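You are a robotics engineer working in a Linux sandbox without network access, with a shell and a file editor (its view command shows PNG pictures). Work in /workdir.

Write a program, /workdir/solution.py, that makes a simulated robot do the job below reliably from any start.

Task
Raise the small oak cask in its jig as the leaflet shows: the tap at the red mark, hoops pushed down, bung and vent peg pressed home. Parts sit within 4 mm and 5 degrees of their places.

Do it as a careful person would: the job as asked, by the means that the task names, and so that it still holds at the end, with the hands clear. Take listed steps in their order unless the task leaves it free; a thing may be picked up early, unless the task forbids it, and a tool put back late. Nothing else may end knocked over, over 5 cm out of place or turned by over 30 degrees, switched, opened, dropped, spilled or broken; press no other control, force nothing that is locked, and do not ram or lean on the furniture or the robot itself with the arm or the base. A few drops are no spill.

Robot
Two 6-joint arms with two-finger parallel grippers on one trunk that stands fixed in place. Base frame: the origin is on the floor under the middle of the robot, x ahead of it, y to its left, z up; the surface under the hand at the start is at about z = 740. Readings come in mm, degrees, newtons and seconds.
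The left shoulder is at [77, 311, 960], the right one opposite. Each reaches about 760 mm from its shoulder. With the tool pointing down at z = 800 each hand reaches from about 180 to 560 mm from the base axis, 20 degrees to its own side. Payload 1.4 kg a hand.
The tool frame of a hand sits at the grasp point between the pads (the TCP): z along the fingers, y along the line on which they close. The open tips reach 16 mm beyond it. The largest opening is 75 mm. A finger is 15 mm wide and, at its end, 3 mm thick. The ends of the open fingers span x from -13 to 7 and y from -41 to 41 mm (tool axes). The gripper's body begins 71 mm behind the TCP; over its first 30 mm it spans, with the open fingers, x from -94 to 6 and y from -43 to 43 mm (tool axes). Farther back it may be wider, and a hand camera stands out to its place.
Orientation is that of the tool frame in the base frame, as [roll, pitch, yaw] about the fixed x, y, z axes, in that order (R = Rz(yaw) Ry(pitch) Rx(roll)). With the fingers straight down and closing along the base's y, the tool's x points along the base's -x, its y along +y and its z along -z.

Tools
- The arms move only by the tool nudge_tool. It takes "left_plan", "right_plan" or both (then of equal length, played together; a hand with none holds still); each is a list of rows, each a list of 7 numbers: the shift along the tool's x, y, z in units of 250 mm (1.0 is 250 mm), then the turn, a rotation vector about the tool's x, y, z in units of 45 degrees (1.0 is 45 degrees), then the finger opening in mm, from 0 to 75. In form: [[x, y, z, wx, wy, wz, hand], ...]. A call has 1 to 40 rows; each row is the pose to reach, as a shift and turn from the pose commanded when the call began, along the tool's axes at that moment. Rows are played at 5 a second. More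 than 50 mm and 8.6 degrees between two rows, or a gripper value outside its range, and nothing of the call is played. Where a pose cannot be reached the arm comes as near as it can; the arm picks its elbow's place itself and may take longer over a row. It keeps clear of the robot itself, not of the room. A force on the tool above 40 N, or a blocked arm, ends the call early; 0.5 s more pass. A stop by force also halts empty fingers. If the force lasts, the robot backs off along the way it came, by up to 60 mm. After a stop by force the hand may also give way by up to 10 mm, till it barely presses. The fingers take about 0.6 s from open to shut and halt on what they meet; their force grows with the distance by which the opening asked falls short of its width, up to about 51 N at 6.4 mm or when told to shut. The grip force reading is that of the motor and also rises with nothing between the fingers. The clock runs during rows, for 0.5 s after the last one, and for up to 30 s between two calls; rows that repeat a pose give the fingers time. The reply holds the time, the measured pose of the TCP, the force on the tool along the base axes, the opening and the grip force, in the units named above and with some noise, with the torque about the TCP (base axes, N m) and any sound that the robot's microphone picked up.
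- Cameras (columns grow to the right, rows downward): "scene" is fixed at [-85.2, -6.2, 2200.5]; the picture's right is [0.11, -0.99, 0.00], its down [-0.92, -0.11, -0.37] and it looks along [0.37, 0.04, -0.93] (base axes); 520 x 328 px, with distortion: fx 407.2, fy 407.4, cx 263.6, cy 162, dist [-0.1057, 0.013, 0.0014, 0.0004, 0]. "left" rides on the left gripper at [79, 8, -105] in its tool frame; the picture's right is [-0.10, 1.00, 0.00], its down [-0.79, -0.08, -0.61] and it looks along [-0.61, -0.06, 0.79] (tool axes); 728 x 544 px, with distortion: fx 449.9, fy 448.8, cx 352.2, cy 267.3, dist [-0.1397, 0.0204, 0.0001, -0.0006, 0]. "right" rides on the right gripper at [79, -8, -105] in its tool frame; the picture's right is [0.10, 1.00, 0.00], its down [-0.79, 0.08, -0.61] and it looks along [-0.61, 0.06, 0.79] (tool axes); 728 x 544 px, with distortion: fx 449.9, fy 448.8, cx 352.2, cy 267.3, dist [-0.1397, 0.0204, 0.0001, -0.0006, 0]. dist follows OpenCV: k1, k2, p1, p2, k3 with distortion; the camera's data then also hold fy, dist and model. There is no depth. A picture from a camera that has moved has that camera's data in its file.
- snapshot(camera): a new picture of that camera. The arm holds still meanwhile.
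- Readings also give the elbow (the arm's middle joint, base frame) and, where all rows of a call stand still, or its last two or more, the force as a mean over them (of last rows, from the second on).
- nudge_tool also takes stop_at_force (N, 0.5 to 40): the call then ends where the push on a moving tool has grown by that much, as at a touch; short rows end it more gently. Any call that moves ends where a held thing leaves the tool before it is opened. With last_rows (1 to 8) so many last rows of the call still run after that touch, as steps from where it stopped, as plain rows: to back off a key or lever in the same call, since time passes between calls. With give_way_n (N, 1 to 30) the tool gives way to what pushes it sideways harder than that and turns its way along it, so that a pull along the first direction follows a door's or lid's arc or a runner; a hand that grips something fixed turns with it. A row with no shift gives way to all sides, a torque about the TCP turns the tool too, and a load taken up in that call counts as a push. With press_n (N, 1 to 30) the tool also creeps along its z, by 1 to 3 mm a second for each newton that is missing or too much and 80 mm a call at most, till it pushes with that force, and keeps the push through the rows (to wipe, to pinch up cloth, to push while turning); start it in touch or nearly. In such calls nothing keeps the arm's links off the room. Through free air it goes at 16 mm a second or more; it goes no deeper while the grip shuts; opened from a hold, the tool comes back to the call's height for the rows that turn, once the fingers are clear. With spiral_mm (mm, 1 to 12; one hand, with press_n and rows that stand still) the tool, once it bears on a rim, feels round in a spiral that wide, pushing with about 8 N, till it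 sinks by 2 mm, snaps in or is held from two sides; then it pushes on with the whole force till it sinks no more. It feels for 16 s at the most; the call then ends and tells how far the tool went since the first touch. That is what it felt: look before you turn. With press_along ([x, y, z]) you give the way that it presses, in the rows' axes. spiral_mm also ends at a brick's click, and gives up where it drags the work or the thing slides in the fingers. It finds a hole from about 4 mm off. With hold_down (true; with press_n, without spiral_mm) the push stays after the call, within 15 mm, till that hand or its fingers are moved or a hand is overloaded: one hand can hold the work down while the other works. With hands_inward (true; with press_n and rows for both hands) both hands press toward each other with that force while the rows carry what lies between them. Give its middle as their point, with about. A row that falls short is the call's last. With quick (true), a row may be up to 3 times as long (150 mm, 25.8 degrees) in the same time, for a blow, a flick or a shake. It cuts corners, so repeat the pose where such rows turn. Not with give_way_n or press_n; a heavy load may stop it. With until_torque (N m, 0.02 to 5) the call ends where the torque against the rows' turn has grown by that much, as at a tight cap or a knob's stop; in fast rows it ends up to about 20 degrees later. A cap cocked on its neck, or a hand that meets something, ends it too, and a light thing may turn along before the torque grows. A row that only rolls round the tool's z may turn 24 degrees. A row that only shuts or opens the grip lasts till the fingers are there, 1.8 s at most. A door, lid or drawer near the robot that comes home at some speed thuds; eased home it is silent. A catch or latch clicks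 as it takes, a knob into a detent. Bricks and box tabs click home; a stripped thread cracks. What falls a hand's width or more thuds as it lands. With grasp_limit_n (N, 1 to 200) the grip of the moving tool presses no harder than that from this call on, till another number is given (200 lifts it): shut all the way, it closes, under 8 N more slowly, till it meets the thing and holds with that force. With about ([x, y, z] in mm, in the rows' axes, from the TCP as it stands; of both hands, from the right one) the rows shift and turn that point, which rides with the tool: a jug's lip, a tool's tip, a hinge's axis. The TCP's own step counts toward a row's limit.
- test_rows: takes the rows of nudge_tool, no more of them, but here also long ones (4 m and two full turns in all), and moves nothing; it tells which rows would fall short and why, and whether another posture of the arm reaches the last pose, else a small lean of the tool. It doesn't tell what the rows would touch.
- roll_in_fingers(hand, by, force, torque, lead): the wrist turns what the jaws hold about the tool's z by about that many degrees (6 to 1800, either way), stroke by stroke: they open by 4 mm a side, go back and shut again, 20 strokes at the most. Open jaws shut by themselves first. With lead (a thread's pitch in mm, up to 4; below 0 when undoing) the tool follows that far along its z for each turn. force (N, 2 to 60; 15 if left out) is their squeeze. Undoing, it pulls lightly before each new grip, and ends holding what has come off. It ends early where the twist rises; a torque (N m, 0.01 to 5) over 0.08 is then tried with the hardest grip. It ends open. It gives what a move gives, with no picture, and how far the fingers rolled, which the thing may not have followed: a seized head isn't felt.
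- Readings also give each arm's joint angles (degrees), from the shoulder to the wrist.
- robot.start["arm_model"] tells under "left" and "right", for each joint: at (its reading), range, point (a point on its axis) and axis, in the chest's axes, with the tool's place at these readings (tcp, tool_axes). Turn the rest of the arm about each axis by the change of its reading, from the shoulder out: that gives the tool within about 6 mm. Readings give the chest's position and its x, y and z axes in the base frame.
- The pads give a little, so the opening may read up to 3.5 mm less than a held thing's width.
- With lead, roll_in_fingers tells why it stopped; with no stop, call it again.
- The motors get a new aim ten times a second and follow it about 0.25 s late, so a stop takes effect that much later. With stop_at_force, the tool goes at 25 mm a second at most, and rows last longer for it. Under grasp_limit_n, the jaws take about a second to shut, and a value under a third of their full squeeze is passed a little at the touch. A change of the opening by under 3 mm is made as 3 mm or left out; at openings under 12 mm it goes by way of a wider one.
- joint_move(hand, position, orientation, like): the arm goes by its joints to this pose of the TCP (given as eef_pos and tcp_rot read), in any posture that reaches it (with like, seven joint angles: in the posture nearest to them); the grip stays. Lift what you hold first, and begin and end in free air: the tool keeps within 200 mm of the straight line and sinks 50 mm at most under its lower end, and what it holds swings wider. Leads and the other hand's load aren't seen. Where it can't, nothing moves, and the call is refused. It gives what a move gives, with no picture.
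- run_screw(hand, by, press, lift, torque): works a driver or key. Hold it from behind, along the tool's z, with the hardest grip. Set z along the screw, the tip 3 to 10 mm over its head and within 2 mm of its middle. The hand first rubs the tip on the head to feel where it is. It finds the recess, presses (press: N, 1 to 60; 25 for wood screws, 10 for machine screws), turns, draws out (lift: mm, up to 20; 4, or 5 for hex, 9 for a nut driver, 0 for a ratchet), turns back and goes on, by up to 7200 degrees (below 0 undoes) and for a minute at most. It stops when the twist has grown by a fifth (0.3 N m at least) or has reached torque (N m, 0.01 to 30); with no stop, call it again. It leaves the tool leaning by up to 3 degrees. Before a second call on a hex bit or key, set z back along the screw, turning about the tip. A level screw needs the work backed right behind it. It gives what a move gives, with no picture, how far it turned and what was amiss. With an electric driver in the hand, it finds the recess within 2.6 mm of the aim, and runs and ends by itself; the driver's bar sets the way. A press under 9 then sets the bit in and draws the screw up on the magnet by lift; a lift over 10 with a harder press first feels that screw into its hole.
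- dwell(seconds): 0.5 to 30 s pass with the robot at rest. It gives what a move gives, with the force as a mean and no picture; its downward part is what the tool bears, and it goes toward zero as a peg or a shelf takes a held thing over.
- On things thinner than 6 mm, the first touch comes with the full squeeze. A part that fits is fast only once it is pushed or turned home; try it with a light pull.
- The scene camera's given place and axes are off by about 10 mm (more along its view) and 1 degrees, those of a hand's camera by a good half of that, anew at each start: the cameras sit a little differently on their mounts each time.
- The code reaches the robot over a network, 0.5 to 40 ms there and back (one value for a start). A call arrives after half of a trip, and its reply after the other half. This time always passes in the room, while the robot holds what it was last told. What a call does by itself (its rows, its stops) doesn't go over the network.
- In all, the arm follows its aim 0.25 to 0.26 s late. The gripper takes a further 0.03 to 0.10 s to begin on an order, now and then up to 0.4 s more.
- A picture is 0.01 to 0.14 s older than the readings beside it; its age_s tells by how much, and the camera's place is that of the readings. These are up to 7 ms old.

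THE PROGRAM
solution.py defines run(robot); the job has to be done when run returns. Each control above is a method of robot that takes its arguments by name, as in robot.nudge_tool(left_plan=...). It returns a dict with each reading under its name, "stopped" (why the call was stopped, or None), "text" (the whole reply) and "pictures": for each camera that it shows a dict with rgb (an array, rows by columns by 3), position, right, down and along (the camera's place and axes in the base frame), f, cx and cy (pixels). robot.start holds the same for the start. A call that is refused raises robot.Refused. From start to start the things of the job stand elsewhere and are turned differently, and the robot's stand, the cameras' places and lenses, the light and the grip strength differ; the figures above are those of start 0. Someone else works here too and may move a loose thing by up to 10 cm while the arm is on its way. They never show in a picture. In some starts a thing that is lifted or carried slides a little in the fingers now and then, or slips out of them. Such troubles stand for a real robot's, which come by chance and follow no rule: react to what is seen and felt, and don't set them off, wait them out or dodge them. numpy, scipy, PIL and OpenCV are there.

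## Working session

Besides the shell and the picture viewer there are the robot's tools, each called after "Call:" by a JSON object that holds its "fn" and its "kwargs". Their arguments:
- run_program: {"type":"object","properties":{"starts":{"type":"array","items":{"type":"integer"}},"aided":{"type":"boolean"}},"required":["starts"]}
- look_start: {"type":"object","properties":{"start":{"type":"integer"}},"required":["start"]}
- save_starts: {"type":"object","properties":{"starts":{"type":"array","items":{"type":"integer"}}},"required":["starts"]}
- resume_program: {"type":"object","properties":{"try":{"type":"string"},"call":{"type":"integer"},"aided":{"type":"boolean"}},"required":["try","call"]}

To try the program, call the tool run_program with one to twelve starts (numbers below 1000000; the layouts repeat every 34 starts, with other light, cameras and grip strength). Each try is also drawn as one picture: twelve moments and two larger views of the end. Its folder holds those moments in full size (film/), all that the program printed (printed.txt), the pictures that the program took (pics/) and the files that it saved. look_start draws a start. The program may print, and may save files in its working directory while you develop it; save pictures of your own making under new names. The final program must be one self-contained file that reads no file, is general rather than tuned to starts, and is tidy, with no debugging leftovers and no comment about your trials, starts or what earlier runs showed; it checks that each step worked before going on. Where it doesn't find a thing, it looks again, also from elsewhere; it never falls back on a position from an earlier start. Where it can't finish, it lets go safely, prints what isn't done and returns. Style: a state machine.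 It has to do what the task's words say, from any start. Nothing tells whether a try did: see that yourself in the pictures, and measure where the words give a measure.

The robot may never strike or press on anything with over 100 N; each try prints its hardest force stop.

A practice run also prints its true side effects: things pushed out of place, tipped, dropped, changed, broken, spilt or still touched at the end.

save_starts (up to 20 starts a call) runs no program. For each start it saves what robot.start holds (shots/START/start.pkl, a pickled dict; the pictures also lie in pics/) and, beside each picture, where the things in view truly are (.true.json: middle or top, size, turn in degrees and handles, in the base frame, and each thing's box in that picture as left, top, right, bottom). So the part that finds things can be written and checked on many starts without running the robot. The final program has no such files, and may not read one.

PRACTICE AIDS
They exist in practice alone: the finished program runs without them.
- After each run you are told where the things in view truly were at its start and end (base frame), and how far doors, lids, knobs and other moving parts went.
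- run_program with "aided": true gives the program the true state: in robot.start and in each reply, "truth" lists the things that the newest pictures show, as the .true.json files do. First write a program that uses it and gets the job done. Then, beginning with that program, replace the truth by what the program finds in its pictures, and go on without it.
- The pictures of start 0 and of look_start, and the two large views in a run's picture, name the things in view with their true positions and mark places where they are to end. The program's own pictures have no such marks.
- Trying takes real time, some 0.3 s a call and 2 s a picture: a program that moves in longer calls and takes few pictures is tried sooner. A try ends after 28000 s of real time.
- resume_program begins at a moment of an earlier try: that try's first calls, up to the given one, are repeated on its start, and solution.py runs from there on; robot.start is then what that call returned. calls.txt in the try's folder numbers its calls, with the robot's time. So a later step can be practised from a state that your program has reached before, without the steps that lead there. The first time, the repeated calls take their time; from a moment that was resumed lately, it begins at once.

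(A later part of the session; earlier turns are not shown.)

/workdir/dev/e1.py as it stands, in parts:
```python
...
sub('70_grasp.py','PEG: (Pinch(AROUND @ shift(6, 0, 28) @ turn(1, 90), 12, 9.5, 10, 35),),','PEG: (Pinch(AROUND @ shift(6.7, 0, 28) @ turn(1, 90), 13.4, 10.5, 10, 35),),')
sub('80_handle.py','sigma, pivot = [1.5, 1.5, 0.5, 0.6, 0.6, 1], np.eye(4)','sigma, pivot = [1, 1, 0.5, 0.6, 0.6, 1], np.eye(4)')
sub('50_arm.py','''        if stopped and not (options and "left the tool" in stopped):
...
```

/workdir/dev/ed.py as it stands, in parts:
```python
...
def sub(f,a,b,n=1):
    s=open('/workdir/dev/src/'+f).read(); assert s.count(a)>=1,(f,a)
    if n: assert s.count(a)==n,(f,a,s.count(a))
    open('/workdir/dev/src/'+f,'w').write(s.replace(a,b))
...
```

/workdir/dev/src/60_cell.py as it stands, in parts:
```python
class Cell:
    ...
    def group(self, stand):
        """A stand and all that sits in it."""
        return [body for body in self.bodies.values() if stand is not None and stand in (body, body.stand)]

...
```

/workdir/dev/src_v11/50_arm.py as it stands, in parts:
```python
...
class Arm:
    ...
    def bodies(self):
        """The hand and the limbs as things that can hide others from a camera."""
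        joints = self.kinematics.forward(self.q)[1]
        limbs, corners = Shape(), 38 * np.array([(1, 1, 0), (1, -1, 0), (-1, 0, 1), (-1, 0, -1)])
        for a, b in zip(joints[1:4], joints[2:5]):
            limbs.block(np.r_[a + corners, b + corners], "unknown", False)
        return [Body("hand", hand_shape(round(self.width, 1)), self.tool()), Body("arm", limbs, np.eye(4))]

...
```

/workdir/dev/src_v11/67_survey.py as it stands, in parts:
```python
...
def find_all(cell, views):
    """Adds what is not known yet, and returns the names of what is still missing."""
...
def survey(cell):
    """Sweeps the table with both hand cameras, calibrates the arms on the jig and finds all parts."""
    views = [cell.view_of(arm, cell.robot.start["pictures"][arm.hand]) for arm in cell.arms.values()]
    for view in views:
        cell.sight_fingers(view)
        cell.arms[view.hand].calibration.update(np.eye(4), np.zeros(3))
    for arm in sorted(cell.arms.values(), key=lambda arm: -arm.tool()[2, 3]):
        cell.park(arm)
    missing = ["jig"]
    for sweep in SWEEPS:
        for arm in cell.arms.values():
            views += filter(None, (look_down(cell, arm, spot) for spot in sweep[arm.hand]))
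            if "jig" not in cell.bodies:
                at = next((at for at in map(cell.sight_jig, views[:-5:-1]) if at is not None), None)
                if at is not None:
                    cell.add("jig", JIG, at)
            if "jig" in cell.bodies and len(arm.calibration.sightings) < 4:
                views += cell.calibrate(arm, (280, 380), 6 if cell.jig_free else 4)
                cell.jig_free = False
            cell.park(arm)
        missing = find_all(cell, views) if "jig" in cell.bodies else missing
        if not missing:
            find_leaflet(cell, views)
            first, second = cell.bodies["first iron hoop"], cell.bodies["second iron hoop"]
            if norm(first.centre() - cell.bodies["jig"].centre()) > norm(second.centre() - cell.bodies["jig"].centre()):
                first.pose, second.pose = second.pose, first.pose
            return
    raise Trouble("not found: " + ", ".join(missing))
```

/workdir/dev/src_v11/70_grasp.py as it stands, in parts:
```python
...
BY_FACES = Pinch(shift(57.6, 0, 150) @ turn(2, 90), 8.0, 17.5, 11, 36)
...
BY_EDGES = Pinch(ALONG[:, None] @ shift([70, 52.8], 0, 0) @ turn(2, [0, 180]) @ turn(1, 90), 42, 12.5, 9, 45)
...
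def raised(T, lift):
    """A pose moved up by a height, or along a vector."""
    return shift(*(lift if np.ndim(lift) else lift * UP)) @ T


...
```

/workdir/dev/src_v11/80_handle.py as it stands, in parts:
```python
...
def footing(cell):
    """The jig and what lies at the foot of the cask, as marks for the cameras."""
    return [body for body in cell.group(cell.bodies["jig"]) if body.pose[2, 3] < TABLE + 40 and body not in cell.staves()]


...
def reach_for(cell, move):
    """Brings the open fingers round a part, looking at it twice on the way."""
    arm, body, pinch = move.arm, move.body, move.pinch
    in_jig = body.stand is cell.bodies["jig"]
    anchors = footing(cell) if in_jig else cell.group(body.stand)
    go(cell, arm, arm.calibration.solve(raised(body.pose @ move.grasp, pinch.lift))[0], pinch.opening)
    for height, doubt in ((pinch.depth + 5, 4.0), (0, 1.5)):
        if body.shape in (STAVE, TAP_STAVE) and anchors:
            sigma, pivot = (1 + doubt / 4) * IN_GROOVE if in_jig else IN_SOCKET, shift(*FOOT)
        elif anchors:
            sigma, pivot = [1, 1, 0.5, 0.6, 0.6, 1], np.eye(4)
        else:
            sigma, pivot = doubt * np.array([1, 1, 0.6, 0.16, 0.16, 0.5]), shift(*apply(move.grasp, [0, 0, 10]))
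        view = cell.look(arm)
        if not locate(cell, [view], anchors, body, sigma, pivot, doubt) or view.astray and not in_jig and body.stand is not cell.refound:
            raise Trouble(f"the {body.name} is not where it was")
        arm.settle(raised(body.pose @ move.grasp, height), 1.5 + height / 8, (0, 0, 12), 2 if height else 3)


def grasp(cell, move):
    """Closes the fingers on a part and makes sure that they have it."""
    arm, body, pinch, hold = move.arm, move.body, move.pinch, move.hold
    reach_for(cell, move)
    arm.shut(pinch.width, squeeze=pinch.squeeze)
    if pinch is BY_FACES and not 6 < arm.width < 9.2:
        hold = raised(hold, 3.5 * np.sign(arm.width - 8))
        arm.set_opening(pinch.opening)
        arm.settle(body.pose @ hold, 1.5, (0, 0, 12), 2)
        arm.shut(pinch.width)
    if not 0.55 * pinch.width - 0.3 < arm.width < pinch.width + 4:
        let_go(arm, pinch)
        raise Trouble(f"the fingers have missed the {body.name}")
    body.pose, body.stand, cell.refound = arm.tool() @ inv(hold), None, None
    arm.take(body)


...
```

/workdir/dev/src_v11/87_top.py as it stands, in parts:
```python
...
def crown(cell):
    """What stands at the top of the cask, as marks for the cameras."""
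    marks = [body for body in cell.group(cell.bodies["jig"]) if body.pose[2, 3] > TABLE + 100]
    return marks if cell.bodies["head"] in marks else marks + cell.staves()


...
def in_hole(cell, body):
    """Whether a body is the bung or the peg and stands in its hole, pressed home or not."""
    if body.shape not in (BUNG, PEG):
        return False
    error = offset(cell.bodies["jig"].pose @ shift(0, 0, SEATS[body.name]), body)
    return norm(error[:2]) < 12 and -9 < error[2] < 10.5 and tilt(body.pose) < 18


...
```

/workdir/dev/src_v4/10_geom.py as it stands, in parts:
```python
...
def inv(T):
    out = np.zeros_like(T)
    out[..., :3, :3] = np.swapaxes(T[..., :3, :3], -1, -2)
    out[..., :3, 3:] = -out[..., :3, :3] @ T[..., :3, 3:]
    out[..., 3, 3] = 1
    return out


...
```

View /workdir/pics/a.png

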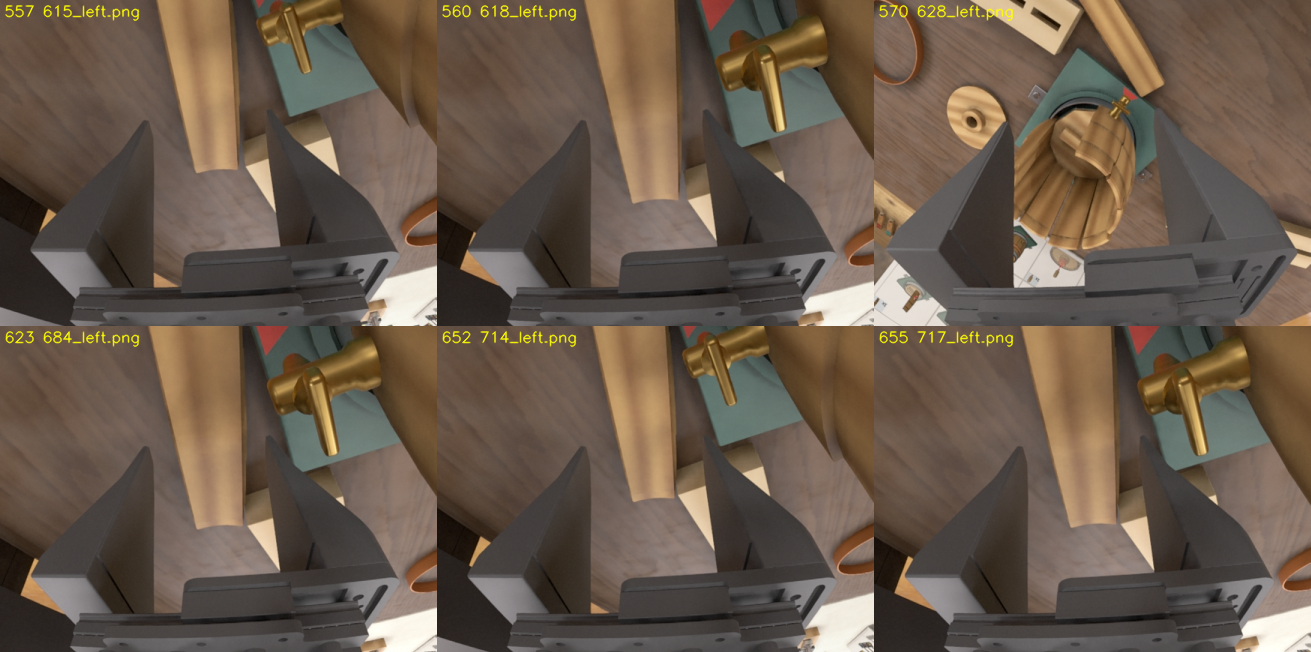

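```bash
cd /workdir/dev; python - <<'E'
from ed import *
sub('80_handle.py','''def grasp(cell, move):''','''def height_amiss(pinch, width):
    """How much higher the fingers belong, as far as the width that they hold of a stave tells."""
    if pinch is BY_FACES and not 6 < width < 9.2:
        return 3.5 * np.sign(width - 8)
    return -3.0 * (pinch is BY_EDGES and width < 39)


def grasp(cell, move):''')
sub('80_handle.py','''    if pinch is BY_FACES and not 6 < arm.width < 9.2:
        hold = raised(hold, 3.5 * np.sign(arm.width - 8))
''','''    if height_amiss(pinch, arm.width):
        hold = inv(body.pose) @ raised(body.pose @ hold, height_amiss(pinch, arm.width))
''')
sub('80_handle.py','''    anchors = footing(cell) if in_jig else cell.group(body.stand)
''','''    anchors = footing(cell) if in_jig else crown(cell) if in_hole(cell, body) else cell.group(body.stand)
''')
sub('67_survey.py','''    missing = ["jig"]
    for sweep''','''    cell.bodies, missing = {name: body for name, body in cell.bodies.items() if name == "jig"}, ["jig"]
    for sweep''')
sub('67_survey.py','''        missing = find_all(cell, views) if "jig" in cell.bodies else missing
''','''        if all(len(arm.calibration.sightings) > 2 for arm in cell.arms.values()):
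            missing = find_all(cell, views)
''')
E
grep -n -B12 -A6 "straight way" ../runs/054_start49/log.txt | grep -v "fit#" | cut -c1-170; grep -n -B8 -A4 "straight way" ../runs/054_start53/log.txt | grep -v "fit#" | cut -c1-170; cat src/50_arm.py
```

```text
577-[668 1370s 84s]   steer [-1.  -0.7 -0.9]
578-[668 1370s 84s]   work_in -0.03
579-[669 1373s 84s]   bear [-0. -0.  0.] -> [  2.    0.9 164.4] [-4.5 -6.4] 9.70 w 2.00
580-[670 1375s 84s]   bear [-0.  -0.  -0.2] -> [  0.6   0.7 156. ] [-1.  -1.8] 9.90 w 2.00
581-[671 1377s 84s]   bear [-0.  -0.  -0.3] -> [  0.8   0.9 148.1] [ 0.4 -0.2] 9.90 w 2.00
582-[671 1377s 84s]   work_in -16.90
583-[672 1379s 84s]   bear [ 0.   0.  -0.3] -> [  1.6   2.1 143.9] [1.1 1.8] 9.80 w 2.00
584-[673 1382s 84s]   bear [ 0.   0.  -0.5] -> [  1.4   0.8 145.8] [2.6 5. ] 9.60 w 2.00
585-[673 1382s 84s]   work_in -19.19
588-[675 1383s 85s]   locate copper hoop 0.83/0.00/41 [  0.2   1.3 144.9] [3.2 5.7] 9.70
589:[678 1387s 85s] TROUBLE place 1 Trouble('the right arm cannot follow a straight way')
590-[678 1387s 85s] STATE recover
591-[678 1387s 85s] STATE search
592-[693 1436s 87s]   recognise False 3 6 [ 742.7 -298.   747.8] tilt 0.40 z [-0.  0.  1.] x [1. 0. 0.] ('iron hoop', array([-203.,  388.,   17.]), -120.0, 0)
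593-[715 1483s 89s]   recognise False 9 6 [ 742.7 -298.   747.8] tilt 0.40 z [-0.  0.  1.] x [1. 0. 0.] ('iron hoop', array([-203.,  388.,   17.]), -120.0, 0)
594-[774 1599s 93s]   recognise False 27 6 [ 742.7 -298.   747.8] tilt 0.40 z [-0.  0.  1.] x [1. 0. 0.] ('iron hoop', array([-203.,  388.,   17.]), -120.0, 0)
595-[774 1599s 93s] TROUBLE search 2 Trouble('the copper hoop cannot be found')
177-[255 537s 32s]   locate second rack stave 3 0.68/0.63/46 5 [ 7.8  0.6 26.9] [-0.6 -2.9 -0. ]
178-[256 540s 32s]   bear [ 0.   0.  -1.2] -> 5 [ 5.1 -0.1 18.9] [-0.8 -2.1 -0.1] w 7.00
179-[257 542s 32s]   bear [-0.5  0.  -1.6] -> 5 [-3.1  0.4 15.7] [-0.8 -1.3 -0.1] w 7.00
180-[258 543s 32s]   bear [ 0.1  0.  -1. ] -> 5 [ 0.6 -5.4 13.5] [-1.7 -2.3 -0.3] w 7.40
181-[259 545s 32s]   bear [ 0.1  0.  -1. ] -> 5 [ 2.9 -1.8 13.5] [-1.  -2.7  0. ] w 7.40
182-[260 547s 32s]   bear [ 0.6  0.  -2.5] -> 5 [ 3.8 -2.  12.5] [-1.4 -2.9 -0. ] w 7.40
183:[260 547s 32s] TROUBLE place 1 Trouble('the left arm cannot follow a straight way')
184-[260 547s 32s] STATE recover
185-[263 553s 32s]   watch from [  17.3 -259.5  111.1]


# ---------------------------------------------------------------- motion

class NoWay(Trouble):
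    """No free path was found."""


@lru_cache(60)
def hand_spheres(width):
    """Rows of x, y, z and radius that cover the gripper and its camera in the tool frame."""
    rows = []
    for z, count in ((15, 3), (10, 4), (4, 5), (-3, 5), (-10, 6), (-19, 6), (-31, 5), (-45, 5), (-58, 6)):
        thick, back = [np.interp(-z, -line[:, 2], line[:, k]) for line, k in ((FINGER_FRONT, 1), (FINGER_BACK, 0))]
        radius = max(thick, 2.6) / 2
        rows += [(x, side * (width / 2 + radius), z, radius)
                 for x in np.linspace(7 - radius, back + radius, count) for side in (1, -1)]
    rows += [(x, y, -75, 16) for x in np.linspace(-83, -5, 5) for y in (-32, -11, 11, 32)]
    rows += [(-76, 0, -95, 26), (-44, 0, -108, 38), (-44, 0, -140, 38), (-85, 0, -166, 42), (82, 0, -109, 27)]
    return np.array(rows + [(x, 0, -113, 15) for x in (0, 18, 36, 54)], float)


def fence(x0, x1, y0, y1, z0, z1):
    return Body("fence", Shape().box(x0, x1, y0, y1, z0, z1, "unknown", False), np.eye(4))


class Arm:
    """One arm: its state, its paths through the room, and their execution against the joints' friction."""

    LEVER = np.array([8.0, 8.0, 6.0, 4.5, 3.5, 2.0])
    STIFFNESS = np.array([80.0, 80.0, 80.0, 10.0, 10.0, 10.0])
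    FOLDED = np.array([-25.0, 112.0, 55.0, 0.0, 0.0])
    FRICTION = np.array([0.32, 1.05, 0.55, 0.56, 0.55, 0.43])

    def __init__(self, cell, hand):
        self.cell, self.hand = cell, hand
        self.kinematics = Kinematics(cell.robot.start, hand)
        self.calibration = Calibration(self.kinematics, hand)
        self.local = np.eye(4)
        self.held, self.grip = None, None
        self.read(cell.robot.start)
        self.command, self.opening = self.q.copy(), 75.0
        self.sag = np.array([0.0, -0.15, -0.15, 0.0, 0.0, 0.0])
        self.in_step, self.free, self.push = True, True, np.zeros(3)

    # state

    def read(self, reply):
        R = Rotation.from_euler("xyz", reply[self.hand + "_tcp_rot"], degrees=True).as_matrix()
        self.q = self.kinematics.solve(pose(R, reply[self.hand + "_eef_pos"]))[0]
        self.width = reply[self.hand + "_width"]
        self.force = np.array(reply[self.hand + "_wrist_force"], float)
        self.carry()

    def carry(self):
        if self.held:
            self.held.pose = self.tool() @ self.grip

    def tool(self, q=None):
        return self.local @ self.calibration.tool(self.q if q is None else q)

    def solve(self, T):
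        return self.calibration.solve(inv(self.local) @ T)

    @contextmanager
    def unbiased(self):
        """Sets aside the correction that holds only near the present posture."""
        kept, self.local = self.local, np.eye(4)
        try:
            yield
        finally:
            self.local = kept

    def take(self, body):
        self.held, self.grip = body, None if body is None else inv(self.tool()) @ body.pose

    def bodies(self):
        """The hand and the limbs as things that can hide others from a camera."""
        joints = self.kinematics.forward(self.q)[1]
        limbs, corners = Shape(), 38 * np.array([(1, 1, 0), (1, -1, 0), (-1, 0, 1), (-1, 0, -1)])
        for a, b in zip(joints[1:4], joints[2:5]):
            limbs.block(np.r_[a + corners, b + corners], "unknown", False)
        return [Body("hand", hand_shape(round(self.width, 1)), self.tool()), Body("arm", limbs, np.eye(4))]

    # clearance

    def spheres(self, q, width=None):
        """Centres and radii of spheres that cover the hand and the arm from the elbow on."""
        rows = hand_spheres(round(max(self.width, self.opening) if width is None else width, 1))
        joints = self.kinematics.forward(q)[1]
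        share = np.linspace(0, 1, 7)[:, None]
        fore = joints[..., 2:3, :] + share * (joints[..., 3:4, :] - joints[..., 2:3, :])
        upper = joints[..., 1:2, :] + share[4:6] * (joints[..., 2:3, :] - joints[..., 1:2, :])
        points = np.concatenate([apply(self.tool(q), rows[:, :3]), joints[..., 4:5, :], fore, upper], -2)
        return points, np.r_[rows[:, 3], 42, np.full(9, 46.0)]

    def laden(self, q, width=None):
        """The same spheres, and more for the held thing."""
        points, radii = self.spheres(q, width)
        if not self.held:
            return points, radii
        skin = self.held.shape.skin()
        return np.concatenate([points, apply(self.tool(q) @ self.grip, skin)], -2), np.r_[radii, np.ones(len(skin))]

    def gaps(self, q, width=None, skip=(), loaded=True):
        """Least distance of the arm and its load from everything else, for each posture."""
        spheres, other = (self.laden if loaded else self.spheres)(q, width), self.cell.other(self)
        gap = self.cell.gaps(*spheres, (self.held, *skip))
        return gap if other in skip else np.minimum(gap, apart(spheres, other.spheres(other.q)) - 25)

    # paths

    def steps(self, a, b, size=12.0):
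        count = int((np.abs(b - a) * self.LEVER).sum() / 1.5 / size) + 1
        return a + (b - a) * np.arange(1, count + 1)[:, None] / count

    def climb(self, q, spare, rng):
        """Postures that lead step by step from q up into open space and back toward the shoulder."""
        home, chain, gap = np.r_[q[0], self.FOLDED], [], self.gaps(q[None])[0]
        for _ in range(24):
            trials = q + unit(rng.normal(size=(48, 6)) * [1, 1, 1, 1, 0.6, 0.4]) * np.clip(1.5 * gap, 10, 45) / self.LEVER
            gaps, (points, radii) = self.gaps(trials), self.laden(trials)
            low = (points[..., 2] - radii).min(-1)
            merit = np.minimum(gaps, 30) + 0.6 * np.minimum(low, 950) - 0.3 * norm((trials - home) * self.LEVER)
            best = np.argmax(merit + 10 * np.minimum(spare(trials, gaps), 1))
            q, gap = trials[best], gaps[best]
            chain.append(q)
            if low[best] > 950 and gap > 30:
                break
        return chain + [home]

    def route(self, goal, margin):
        """Corner postures of a free way to the goal, from a lazily checked road map; None if none is found."""
        ends = np.array([self.q, goal])
        end_gaps, end_points = self.gaps(ends), self.tool(ends)[:, :3, 3]
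        least_room = min(3, self.kinematics.room(ends).min() - 0.1)

        def spare(q, gaps):
            away = norm(self.tool(q)[:, None, :3, 3] - end_points)
            need = np.minimum(margin, (end_gaps + max(margin / 90, 0.12) * away - 2).min(1))
            return np.minimum(gaps - need, 5 * (self.kinematics.room(q) - least_room))

        def free(a, b):
            q = self.steps(a, b)
            return all((spare(part, self.gaps(part)) >= 0).all() for part in (q[::5], q))

        if free(*ends):
            return [goal]
        rng, nodes, checked = np.random.default_rng(0), ends, {}
        for _ in range(3):
            nodes = np.concatenate([nodes, *(self.climb(end, spare, rng) for end in ends)])
            cost = norm((nodes[:, None] - nodes) * self.LEVER) ** 1.1 + 25
            for (i, j), good in checked.items():
                cost[i, j] = cost[j, i] = cost[i, j] * good
            for _ in range(120):
                before, chain = dijkstra(cost, indices=1, return_predecessors=True)[1], [0]
                while chain[-1] != 1 and before[0] >= 0:
                    chain.append(before[chain[-1]])
                for i, j in zip(chain, chain[1:]):
                    if (i, j) not in checked:
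                        checked[i, j] = free(nodes[i], nodes[j])
                    if not checked[i, j]:
                        cost[i, j] = cost[j, i] = 0
                        break
                else:
                    if before[0] < 0:
                        break
                    return list(nodes[chain[1:]])
        return None

    def travel(self, goal, opening=None):
        """Goes to a posture round all that is known, slower where it passes close."""
        fine, last = [], self.q
        if opening is not None:
            self.opening = opening
        corners = next(filter(None, (self.route(goal, margin) for margin in (32, 18, 7))), None)
        if corners is None:
            raise NoWay(f"no free way for the {self.hand} arm")
        for corner in corners:
            part = self.steps(last, corner, 4.0)
            stride = np.clip(ndimage.minimum_filter1d(self.gaps(part), 9) / 4.5, 2, 9)
            mark = np.floor(np.cumsum(1 / stride))
            fine += list(part[:-1][np.diff(mark) > 0]) + [corner]
            last = corner
        self.play(np.array(fine))

    def straight(self, stations, step=8.0):
        """Postures along the straight ways of the tool through one pose or several."""
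        poses = [self.tool()]
        for T in np.reshape(stations, (-1, 4, 4)):
            way = untwist(inv(poses[-1]) @ T)
            poses += list(between(poses[-1], T, int(max(norm(way[:3]), 3 * norm(way[3:])) / step) + 1))
        q = self.solve(np.array(poses[1:]))[0]
        if self.kinematics.room(q).min() < min(0.5, self.kinematics.room(self.q) - 0.5) or q[:, 2].min() < min(6, self.q[2] - 1):
            raise Trouble(f"the {self.hand} arm cannot follow a straight way")
        return q

    def slide(self, T, step=8.0):
        self.play(self.straight(T, step))

    # execution

    def send(self, commands, opening=None):
        """Plays commanded postures as rows."""
        if opening is not None:
            self.opening = float(np.clip(opening, 0, 75))
        limits = self.kinematics.limits + [0.3, -0.3]
        queue, last = [], self.command
        for q in np.clip(commands, limits[:, 0], limits[:, 1]):
            for count in itertools.count(1):
                part = np.linspace(last, q, count + 1)
                tools = self.kinematics.tool(part)
                ways = untwist(inv(tools[:-1]) @ tools[1:])
                if norm(ways[:, :3]).max() < 44 and norm(ways[:, 3:]).max() < 7.5 and np.abs(q - last).max() < 20 * count:
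                    break
            queue += list(part[1:])
            last = q
        for first in range(0, len(queue), 40):
            part = np.array(queue[first:first + 40])
            ways = untwist(inv(self.kinematics.tool(self.command)) @ self.kinematics.tool(part)) / np.repeat([250, 45], 3)
            self.nudge(np.c_[ways, np.full(len(part), self.opening)].tolist(), part[-1])

    def nudge(self, rows, end, **options):
        """Plays rows that end at a commanded posture, and raises what went wrong in them."""
        reply = self.cell.note(self.cell.robot.nudge_tool(**{self.hand + "_plan": rows}, **options))
        self.command, stopped = end, reply["stopped"]
        if stopped:
            self.command, self.in_step = self.q.copy(), False
        elif "out of reach" in reply["text"]:
            self.in_step, resting = False, self.q + self.lead(self.q)
            if self.free and norm((resting - end) * self.LEVER) > 18:
                self.command, stopped = resting, "kept from its pose"
        if self.held and (self.width < 0.8 or "left the tool" in (stopped or "")):
            body, self.held = self.held, None
            raise Trouble(f"the {body.name} has slipped out of the fingers")
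        if stopped and "left the tool" not in stopped:
            raise Trouble(f"the {self.hand} arm was {stopped}")

    def catch_up(self):
        """After a stop or a row that fell short, the command is known only from where the free arm rests."""
        if self.free and not self.in_step:
            self.command = self.q + self.lead(self.q)

    def deflection(self, force, point, q):
        """How far the joints' commands must lead for a point (tool frame) to push with a force (N)."""
        tool, joints, axes = self.kinematics.forward(q)
        return np.degrees(np.cross(axes, apply(tool, [point]) - joints) @ force / 1000 / self.STIFFNESS)

    def lead(self, q):
        """How far the commands must lie beyond postures for the arm to rest there with its load."""
        if not self.held:
            return self.sag
        return self.sag + self.deflection(WEIGHTS[self.held.shape] * UP, apply(self.grip, self.held.shape.middle), q)

    def play(self, postures):
        """Moves through postures, leading each joint by as much as its friction holds it back."""
        self.catch_up()
        change = np.diff(np.r_[[self.q], postures], axis=0)
        aims = postures + self.lead(postures)
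        commands = aims + 0.85 * self.FRICTION * np.clip(change / 0.1, -1, 1)
        self.free, self.push = True, np.zeros(3)
        self.send([*commands, commands[-1], aims[-1]])

    def ease(self, stations, step=4.0, force=None, point=(0, 0, 0), fade=8, tremor=1.8):
        """Goes straight through poses with a tremor that frees the joints of their friction and then dies away.

        With a force (N), a point given in the tool frame pushes on what it meets. Coming through free air, the
        push begins at the end of the way; otherwise the push that is there passes over into the new one.
        """
        self.catch_up()
        postures, wanted = self.straight(stations, step), np.zeros(3) if force is None else force
        rows = 2 + int(norm(wanted - self.push) / 2)
        if self.free:
            share, present = np.r_[np.zeros(len(postures)), np.arange(1, rows + 1)[:rows * (force is not None)] / rows], 0
        else:
            share, present = np.linspace(0, 1, max(rows, len(postures)) + 1)[1:], self.command - self.lead(self.q) - self.q
        share = np.r_[share, np.ones(fade + 1)][:, None]
        postures = postures[np.minimum(np.arange(len(share)), len(postures) - 1)]
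        aims = postures + self.lead(postures) + share * self.deflection(wanted, point, postures[-1]) + (1 - share) * present
        sizes = np.r_[np.full(len(aims) - fade - 1, tremor), np.linspace(tremor, 0.6, fade), 0]
        self.free, self.push = force is None, wanted
        self.send(aims + (sizes * (-1) ** np.arange(len(sizes)))[:, None] * self.FRICTION * [1, 1, -1, 1, 1, 1])

    def thrust(self, T, force, point):
        """Builds up a hard push at a pose and takes it back in the same call.

        The robot may end it early as blocked; some newtons of the push then stay in the command.
        """
        q = self.solve(T)[0]
        self.free, self.push = False, 0.05 * force
        try:
            self.send(q + self.lead(q) + np.c_[[1, 1, 1, 1, 0.05, 0.05]] * self.deflection(force, point, q))
        except Trouble:
            self.command = self.q + self.lead(self.q) + self.deflection(3 * unit(force), point, self.q)

    def settle(self, T, within=1.0, point=(0, 0, 0), tries=3):
        """Eases to T through free air until a point given in the tool frame is where T has it."""
        for attempt in range(tries):
            self.ease(T, tremor=2.4 if attempt else 2.0)
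            if self.in_step:
                self.sag = np.clip(self.sag + np.clip(self.command - self.q - self.lead(self.q), -0.6, 0.6) / 3, -1.2, 1.2)
            self.catch_up()
            self.in_step = True
            error = apply(self.tool(), point) - apply(T, point)
            if norm(error * [1, 1, 0.7]) < within:
                break
        return error

    def set_opening(self, opening):
        self.send([self.command] * 2, opening)

    def shut(self, width, opening=0.0, squeeze=200):
        """Closes the fingers in small steps on a thing of about that width."""
        steps = np.arange(max(width - 3, 12.2, opening + 3), self.opening - 3, 4.5)[::-1]
        self.opening = opening
        self.nudge([[0.0] * 6 + [float(each)] for each in (*steps, opening, opening)], self.command, grasp_limit_n=squeeze)


def apart(first, second):
    """Least distance between one arm's spheres, in many postures, and the other's; the robot wants a berth round the large ones."""
    (a, ra), (b, rb) = [(points, radii + 10 * (radii > 15)) for points, radii in (first, second)]
    keep_a, keep_b = [(r > 12.5) | (np.arange(len(r)) % 5 == 0) for r in (ra, rb)]
    d = cdist(a[..., keep_a, :].reshape(-1, 3), b[keep_b]) - rb[keep_b]
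    return (d.min(1).reshape(a.shape[:-2] + (-1,)) - ra[keep_a]).min(-1)
```

```bash
cd /workdir/dev; sed -n 596,612p ../runs/054_start49/log.txt | grep -v "fit#" | cut -c1-170; cat src/85_steps.py src/89_search.py
```

```text
[774 1599s 93s] STATE recover
[774 1599s 93s] STATE search
[788 1637s 95s]   recognise True 3 6 [541.2  86.7 878.5] tilt 16.67 z [-0.3  0.1  1. ] x [1.  0.2 0.2] ('copper hoop', array([ -1.,   3., -24.]), -116.0, 0)
[789 1643s 95s]   watch from [-163.4  -30.4  177.5]
[792 1649s 96s]   watch from [-45.8 124.  219.4]
[794 1650s 96s]   recognise True 5 0 [540.8  85.8 876.7] tilt 16.02 z [-0.2  0.1  1. ] x [1.  0.2 0.2] ('copper hoop', array([ -1.,   4., -22.]), -116.0, 0)
[795 1652s 96s] CKPT choose
[795 1652s 96s] DONE copper hoop None ('copper hoop', array([ -1.,   4., -22.]), -116.0, 0) 1000000000
[795 1652s 98s] STATE fetch copper hoop left pinch  lean 30 from None slot None
[799 1666s 98s]   locate copper hoop None [  0.1  -0.3 129. ] [-13.4   8.4] 9.50
[799 1666s 98s] TROUBLE fetch 3 Trouble('the copper hoop is not where it was')
[799 1666s 98s] STATE recover
[799 1666s 98s] STATE search
[813 1708s 101s]   recognise True 3 6 [538.5  86.7 858.6] tilt 2.45 z [ 0. -0.  1.] x [ 1.   0.3 -0. ] ('copper hoop', array([ 1.,  3., -4.]), -116.0, 0)
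[814 1715s 101s]   watch from [-123.1  -12.4  221.8]


# ---------------------------------------------------------------- putting parts in place

RIM = 165.0
SEATS = {"first iron hoop": 15.0, "bottom": 29.0, "copper hoop": 106.8, "second iron hoop": 145.0,
         "head": 153.0, "bung": 161.0, "peg": 176.0}
ENTRIES = {**SEATS, "copper hoop": RIM, "second iron hoop": RIM, "head": RIM, "bung": 174.0, "peg": 188.0}


def entries(cell, body):
    """The poses in which a part other than a stave may meet the jig or the cask."""
    return cell.bodies["jig"].pose @ shift(0, 0, ENTRIES[body.name]) @ (turn(2, [90, -90]) if body.shape is BOTTOM else AROUND)


def is_home(cell, body):
    """Whether a part is where it belongs in the end."""
    if body.name not in SEATS:
        foot = norm(apply(cell.bodies["jig"].pose @ SLOTS, [FOOT])[:, 0] - apply(body.pose, FOOT))
        return foot.min() < 3.5 and tilt(body.pose) < 7
    errors = untwist(inv(raised(entries(cell, body), SEATS[body.name] - ENTRIES[body.name])) @ body.pose)
    error = errors[np.abs(errors[:, 5]).argmin()]
    return norm(error[:3]) < 3.5 and (norm(error[3:]) < 4.5 or body.shape is not BOTTOM and tilt(body.pose) < 6)


def lay_in_jig(cell, move):
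    """Sets the held hoop or bottom down in the jig."""
    arm, body, anchors = move.arm, move.body, footing(cell)
    if body.shape is BOTTOM:
        sight_held(cell, arm, [arm], [], 2.5)
    target = bring(cell, move, entries(cell, body))
    for _ in range(3):
        for height, doubt in ((17, 2.5), (12, 1.0)):
            sight_held(cell, arm, [arm], anchors, doubt)
            steer(arm, raised(target, height), within=height / 12)
        bear(arm, raised(target, -1), -2.5 * UP, fade=6, tremor=1.8)
        if offset(target, body)[2] < 3:
            break
        arm.ease(raised(arm.tool(), 17))
    let_go(arm, move.pinch)
    body.pose = target
    if not locate(cell, [cell.look(arm)], anchors, body, [1, 1, 0.3, 0.3, 0.3, 1.5 * (body.shape is BOTTOM)]) or not is_home(cell, body):
        raise Trouble(f"the {body.name} is not seen to lie as it should")
    body.pose = target @ twist(untwist(inv(target) @ body.pose) * [1, 1, 0, 0, 0, 1] * (body.shape is BOTTOM))


def feel_for_groove(arm, seat, tip, free_side):
    """Puts the held stave's foot on the hoop, slides it inward until it drops, and lets it down along the hoop.

    The touch on the hoop tells the seat's height better than sight does. Returns the foot's offset and the seat as felt.
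    """
    def foot():
        return offset(seat, arm.held, FOOT)

    def push(x, y, z, outward, down, fade=2):
        bear(arm, seat @ shift(x, y * free_side, z) @ tip, [outward, 0, -down], FOOT, fade)

    push(6, 0, 19, 0, 1.2)
    touch = foot()[2]
    if abs(touch - 20.7) > 2 and touch > 11:
        push(6, 0, touch - 3, 0, 1.2)
        if foot()[2] > touch - 1.5:
            seat = raised(seat, foot()[2] - 20.5)
    for side, inward, down in ((0, 0.5, 1.6), (1.5, 0.9, 1.6), (1.5, 0.3, 3), (3.5, 1.4, 1.6), (3, 0.3, 3), (-2, 1.4, 2), (-1.5, 0.3, 4)):
        if foot()[2] > 17.5 and foot()[0] > -8:
            push(0, side, 19.5, -inward, down)
    for side, outward, down in ((0, 0.1, 1), (1.5, 0.6, 2.5), (-1.5, -0.3, 4), (0, 0, 7)):
        before = np.inf
        while (down == 1 or foot()[2] > 2.8) and foot()[0] < 3.5 + 20 * (down == 1) and foot()[2] < min(18.5, before - 1.5):
            before = foot()[2]
            push(0.3, side, max(before - 4, 0), outward, down, 1)
    return foot(), seat


def stand_in_slot(cell, move):
    """Sets the held stave in its slot, while the other arm watches. Returns whether it is clearly seen to stand there."""
    arm, other, stave, jig, anchors = move.arm, cell.other(move.arm), move.body, cell.bodies["jig"], footing(cell)
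    seat, way = jig.pose @ SLOTS[move.slot], way_in(cell, move.slot)
    stations = seat @ shift(*np.array([way * [1.5, 1.5, 1], way, [6, 0, 27], [0, 0, 0]]).T)
    planned, room = arm.calibration.solve(stations @ within_reach(arm, stations[1:], FOOT) @ inv(arm.grip))
    first = 0 if room[0] > 8 and arm.gaps(planned[:1], skip=[other])[0] > 6 else 1
    go(cell, arm, planned[first])
    marks = np.r_[apply(stave.pose, [(62, y, z) for y in (-17, 17) for z in (0, 5, 60, 135)]),
                  apply(seat, [(66, y, 22) for y in (-25, 0, 25)]), apply(jig.pose, ring(100, 14, 4, 45))]
    eyes = [other] * watch(cell, other, marks, [stave], planned[first:], 1.5 * arm.tool()[:3, 1]) + [arm]
    sight_held(cell, arm, eyes, anchors, 1.3)
    aim = seat
    for attempt in range(5):
        tip = within_reach(arm, stations[2:], FOOT)
        for x in (15, 6, 6, 6) if way[0] > 12 and attempt == 0 else (6, 6, 6):
            steer(arm, aim @ shift(x, 0, 27) @ tip, FOOT, 1.8, 2)
            sight_held(cell, arm, eyes if attempt else eyes[:1], anchors, 0.6)
            if (np.abs(offset(aim, stave, FOOT)[:2] - [6, 0]) < [3, 2]).all():
                break
        foot, felt = feel_for_groove(arm, aim, tip, (np.sign(way[1]) or 1) * (-1) ** (attempt // 2))
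        if foot[2] < 3.5:
            break
        arm.ease(np.array([raised(stave.pose, 29 - foot[2]), felt @ shift(8, 0, 29) @ tip]) @ inv(arm.grip), fade=0)
        outside, inside = foot[2] < 11 and foot[0] > 2, foot[2] > 17 and foot[0] < 3
        aim = aim @ shift(5 * int(inside) - 6 * int(outside), 0, 0)
    else:
        arm.ease(stations[1] @ tip @ inv(arm.grip), fade=0)
        raise Trouble(f"the {stave.name} has not gone into the groove")
    if abs(foot[1]) > 1.5:
        bear(arm, felt @ shift(0, -0.5 * foot[1], foot[2]) @ tip, [0, 0, -0.9], FOOT, 4)
    let_go(arm, move.pinch)
    stave.pose = seat
    return seen(locate(cell, [cell.look(eyes[0])], anchors, stave, STANDING, shift(*FOOT)))


# ---------------------------------------------------------------- finding a lost part

SEATED, FLAT, PROPPED = [1.5, 1.5, 1.5, 1, 1, 2], [5, 5, 1, 1, 1, 6], [5, 5, 6, 7, 7, 6]


def follow_stand(cell, views, stand):
    """Checks that a rack or the tray is where it was, or finds where it has been moved with all that sits in it."""
    seats = {body: inv(stand.pose) @ body.pose for body in cell.group(stand)}

    def put(at):
        for body, seat in seats.items():
            body.pose = at @ seat

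    moved = candidates(views, stand.shape, heading(stand.pose[:, 0]) + np.arange(-60, 61, 4), stand.pose[:2, 3], (130, 130), 4)
    trials = [(0, stand.pose)]
    for at in [stand.pose] + [at for at, _ in moved]:
        put(at)
        result = refine(cell, views, stand, [4, 4, 0.3, 0.08, 0.08, 3], [body for body in seats if body is not stand])
        trials.append((seen(result) * (result.share + np.mean(result.riders)), stand.pose))
    put(max(trials, key=lambda trial: trial[0])[1])
    cell.refound = stand


def fallen(views, body, middle, reach, count):
    """Guesses at where a part lies, on the table or propped on something low, each with its doubt."""
    guesses = []
    for roll, pitch in FALLEN.get(body.shape, [(0, 0)]):
        rest = resting(body.shape, roll, pitch)
        yaws, turns = (range(0, 180, 6), [0, 180]) if pitch else ([0], range(0, 180, 36) if body.shape is BOTTOM else [0])
        for at, _ in candidates(views, body.shape, yaws, middle[:2], reach, count, rest):
            for each in at @ inv(rest) @ turn(2, turns) @ rest:
                guesses += [(each, FLAT), (raised(each, 7), PROPPED)]
    return guesses


def recognise(cell, views, body, likely, guesses, favourite=None):
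    """Gives a part the pose that fits best, starting from likely poses and mere guesses. Returns whether it is seen."""
    best, least = None, 0.0
    starts = [(at, sigma, True) for at in likely for sigma in (SEATED, PROPPED)] + [(*guess, False) for guess in guesses]
    with cell.without(body):
        for at, sigma, is_likely in starts:
            trial = Body(body.name, body.shape, at)
            result = refine(cell, views, trial, sigma, pivot=inv(at) @ shift(*trial.centre()))
            merit = result.overall - 0.03 * (sigma is PROPPED) + 0.1 * (at is favourite and sigma is SEATED)
            astray = apply(trial.pose, body.shape.corners)[:, 2].min() < TABLE - 5 or off_table(trial.centre())
            known = any(norm(other.centre() - trial.centre()) < 6 for other in cell.bodies.values())
            afloat = cell.gaps(apply(trial.pose, body.shape.skin()), 0.0) > 8
            clash = not is_likely and clearance(cell, trial, trial.pose[None])[0] < -min(6, body.shape.half.max() / 7)
            if seen(result) and result.overall > 0.55 and merit > least and not (astray or known or afloat or clash):
                best, least = trial.pose, merit
    body.pose = body.pose if best is None else best
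    return best is not None


def look_over(cell, spots):
    """Pictures of some spots from above."""
    views = []
    for arm in sorted(cell.arms.values(), key=lambda arm: -arm.tool()[2, 3]):
        cell.park(arm)
    with cell.wary():
        for arm in cell.arms.values():
            views += filter(None, (look_down(cell, arm, spot) for spot in spots if cell.nearest(spot) is arm))
            cell.park(arm)
    return views


def mask_likes(cell, views, body):
    """Covers in some views the known things that look like a part."""
    shapes = STAVE, TAP_STAVE, body.shape, *(RACK, TRAY, BOTTOM, HEAD) * (body.shape is PEG)
    likes = [other for other in cell.bodies.values() if other is not body and other.shape in shapes]
    for view in views:
        view.cover(apply(other.pose, other.shape.corners) for other in likes)


def look_closely(cell, body):
    """Pictures of a part from two sides."""
    arm, views = cell.nearest(body.centre()), []
    for along in 3 * ring(1, 0, 4, heading(body.centre() - arm.kinematics.base) + 45)[:2]:
        if watch(cell, arm, apply(body.pose, body.shape.skin()[:16]), [body], along=along, elevation=(35, 65)):
            views.append(cell.look(arm))
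    return views


def search(cell, body, stand, origin):
    """Finds a part again: where it was last, back at its origin or in its berth, moved along with its stand, or fallen."""
    middle, earlier, views = body.centre(), [body.pose], []
    if stand is None and body.berth:
        earlier.append(origin)
        stand, origin = body.berth[0], body.berth[0].pose @ body.berth[1]
    rounds = [(middle + ring(80, 0, 3), (middle, (200, 200))), (middle + ring(220, 0, 6, 30), (middle, (380, 380))),
              ([np.array(spot) for sweep in SWEEPS for spots in sweep.values() for spot in spots], WHOLE_TABLE)]
    for spots, region in rounds:
        body.pose, body.stand = origin, stand
        views += look_over(cell, spots)
        if stand not in (None, cell.bodies["jig"]):
            follow_stand(cell, views, stand)
        origin = body.pose
        mask_likes(cell, views, body)
        if recognise(cell, views, body, [origin, *earlier], fallen(views, body, *region, 3), origin):
            if norm(body.centre() - apply(origin, body.shape.middle)) < 6 and tilt(inv(origin) @ body.pose) < 6:
                return
            body.stand = None
            views += look_closely(cell, body)
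            if recognise(cell, views, body, [body.pose], fallen(views, body, body.centre(), (30, 30), 1)):
                return
    raise Trouble(f"the {body.name} cannot be found")
```

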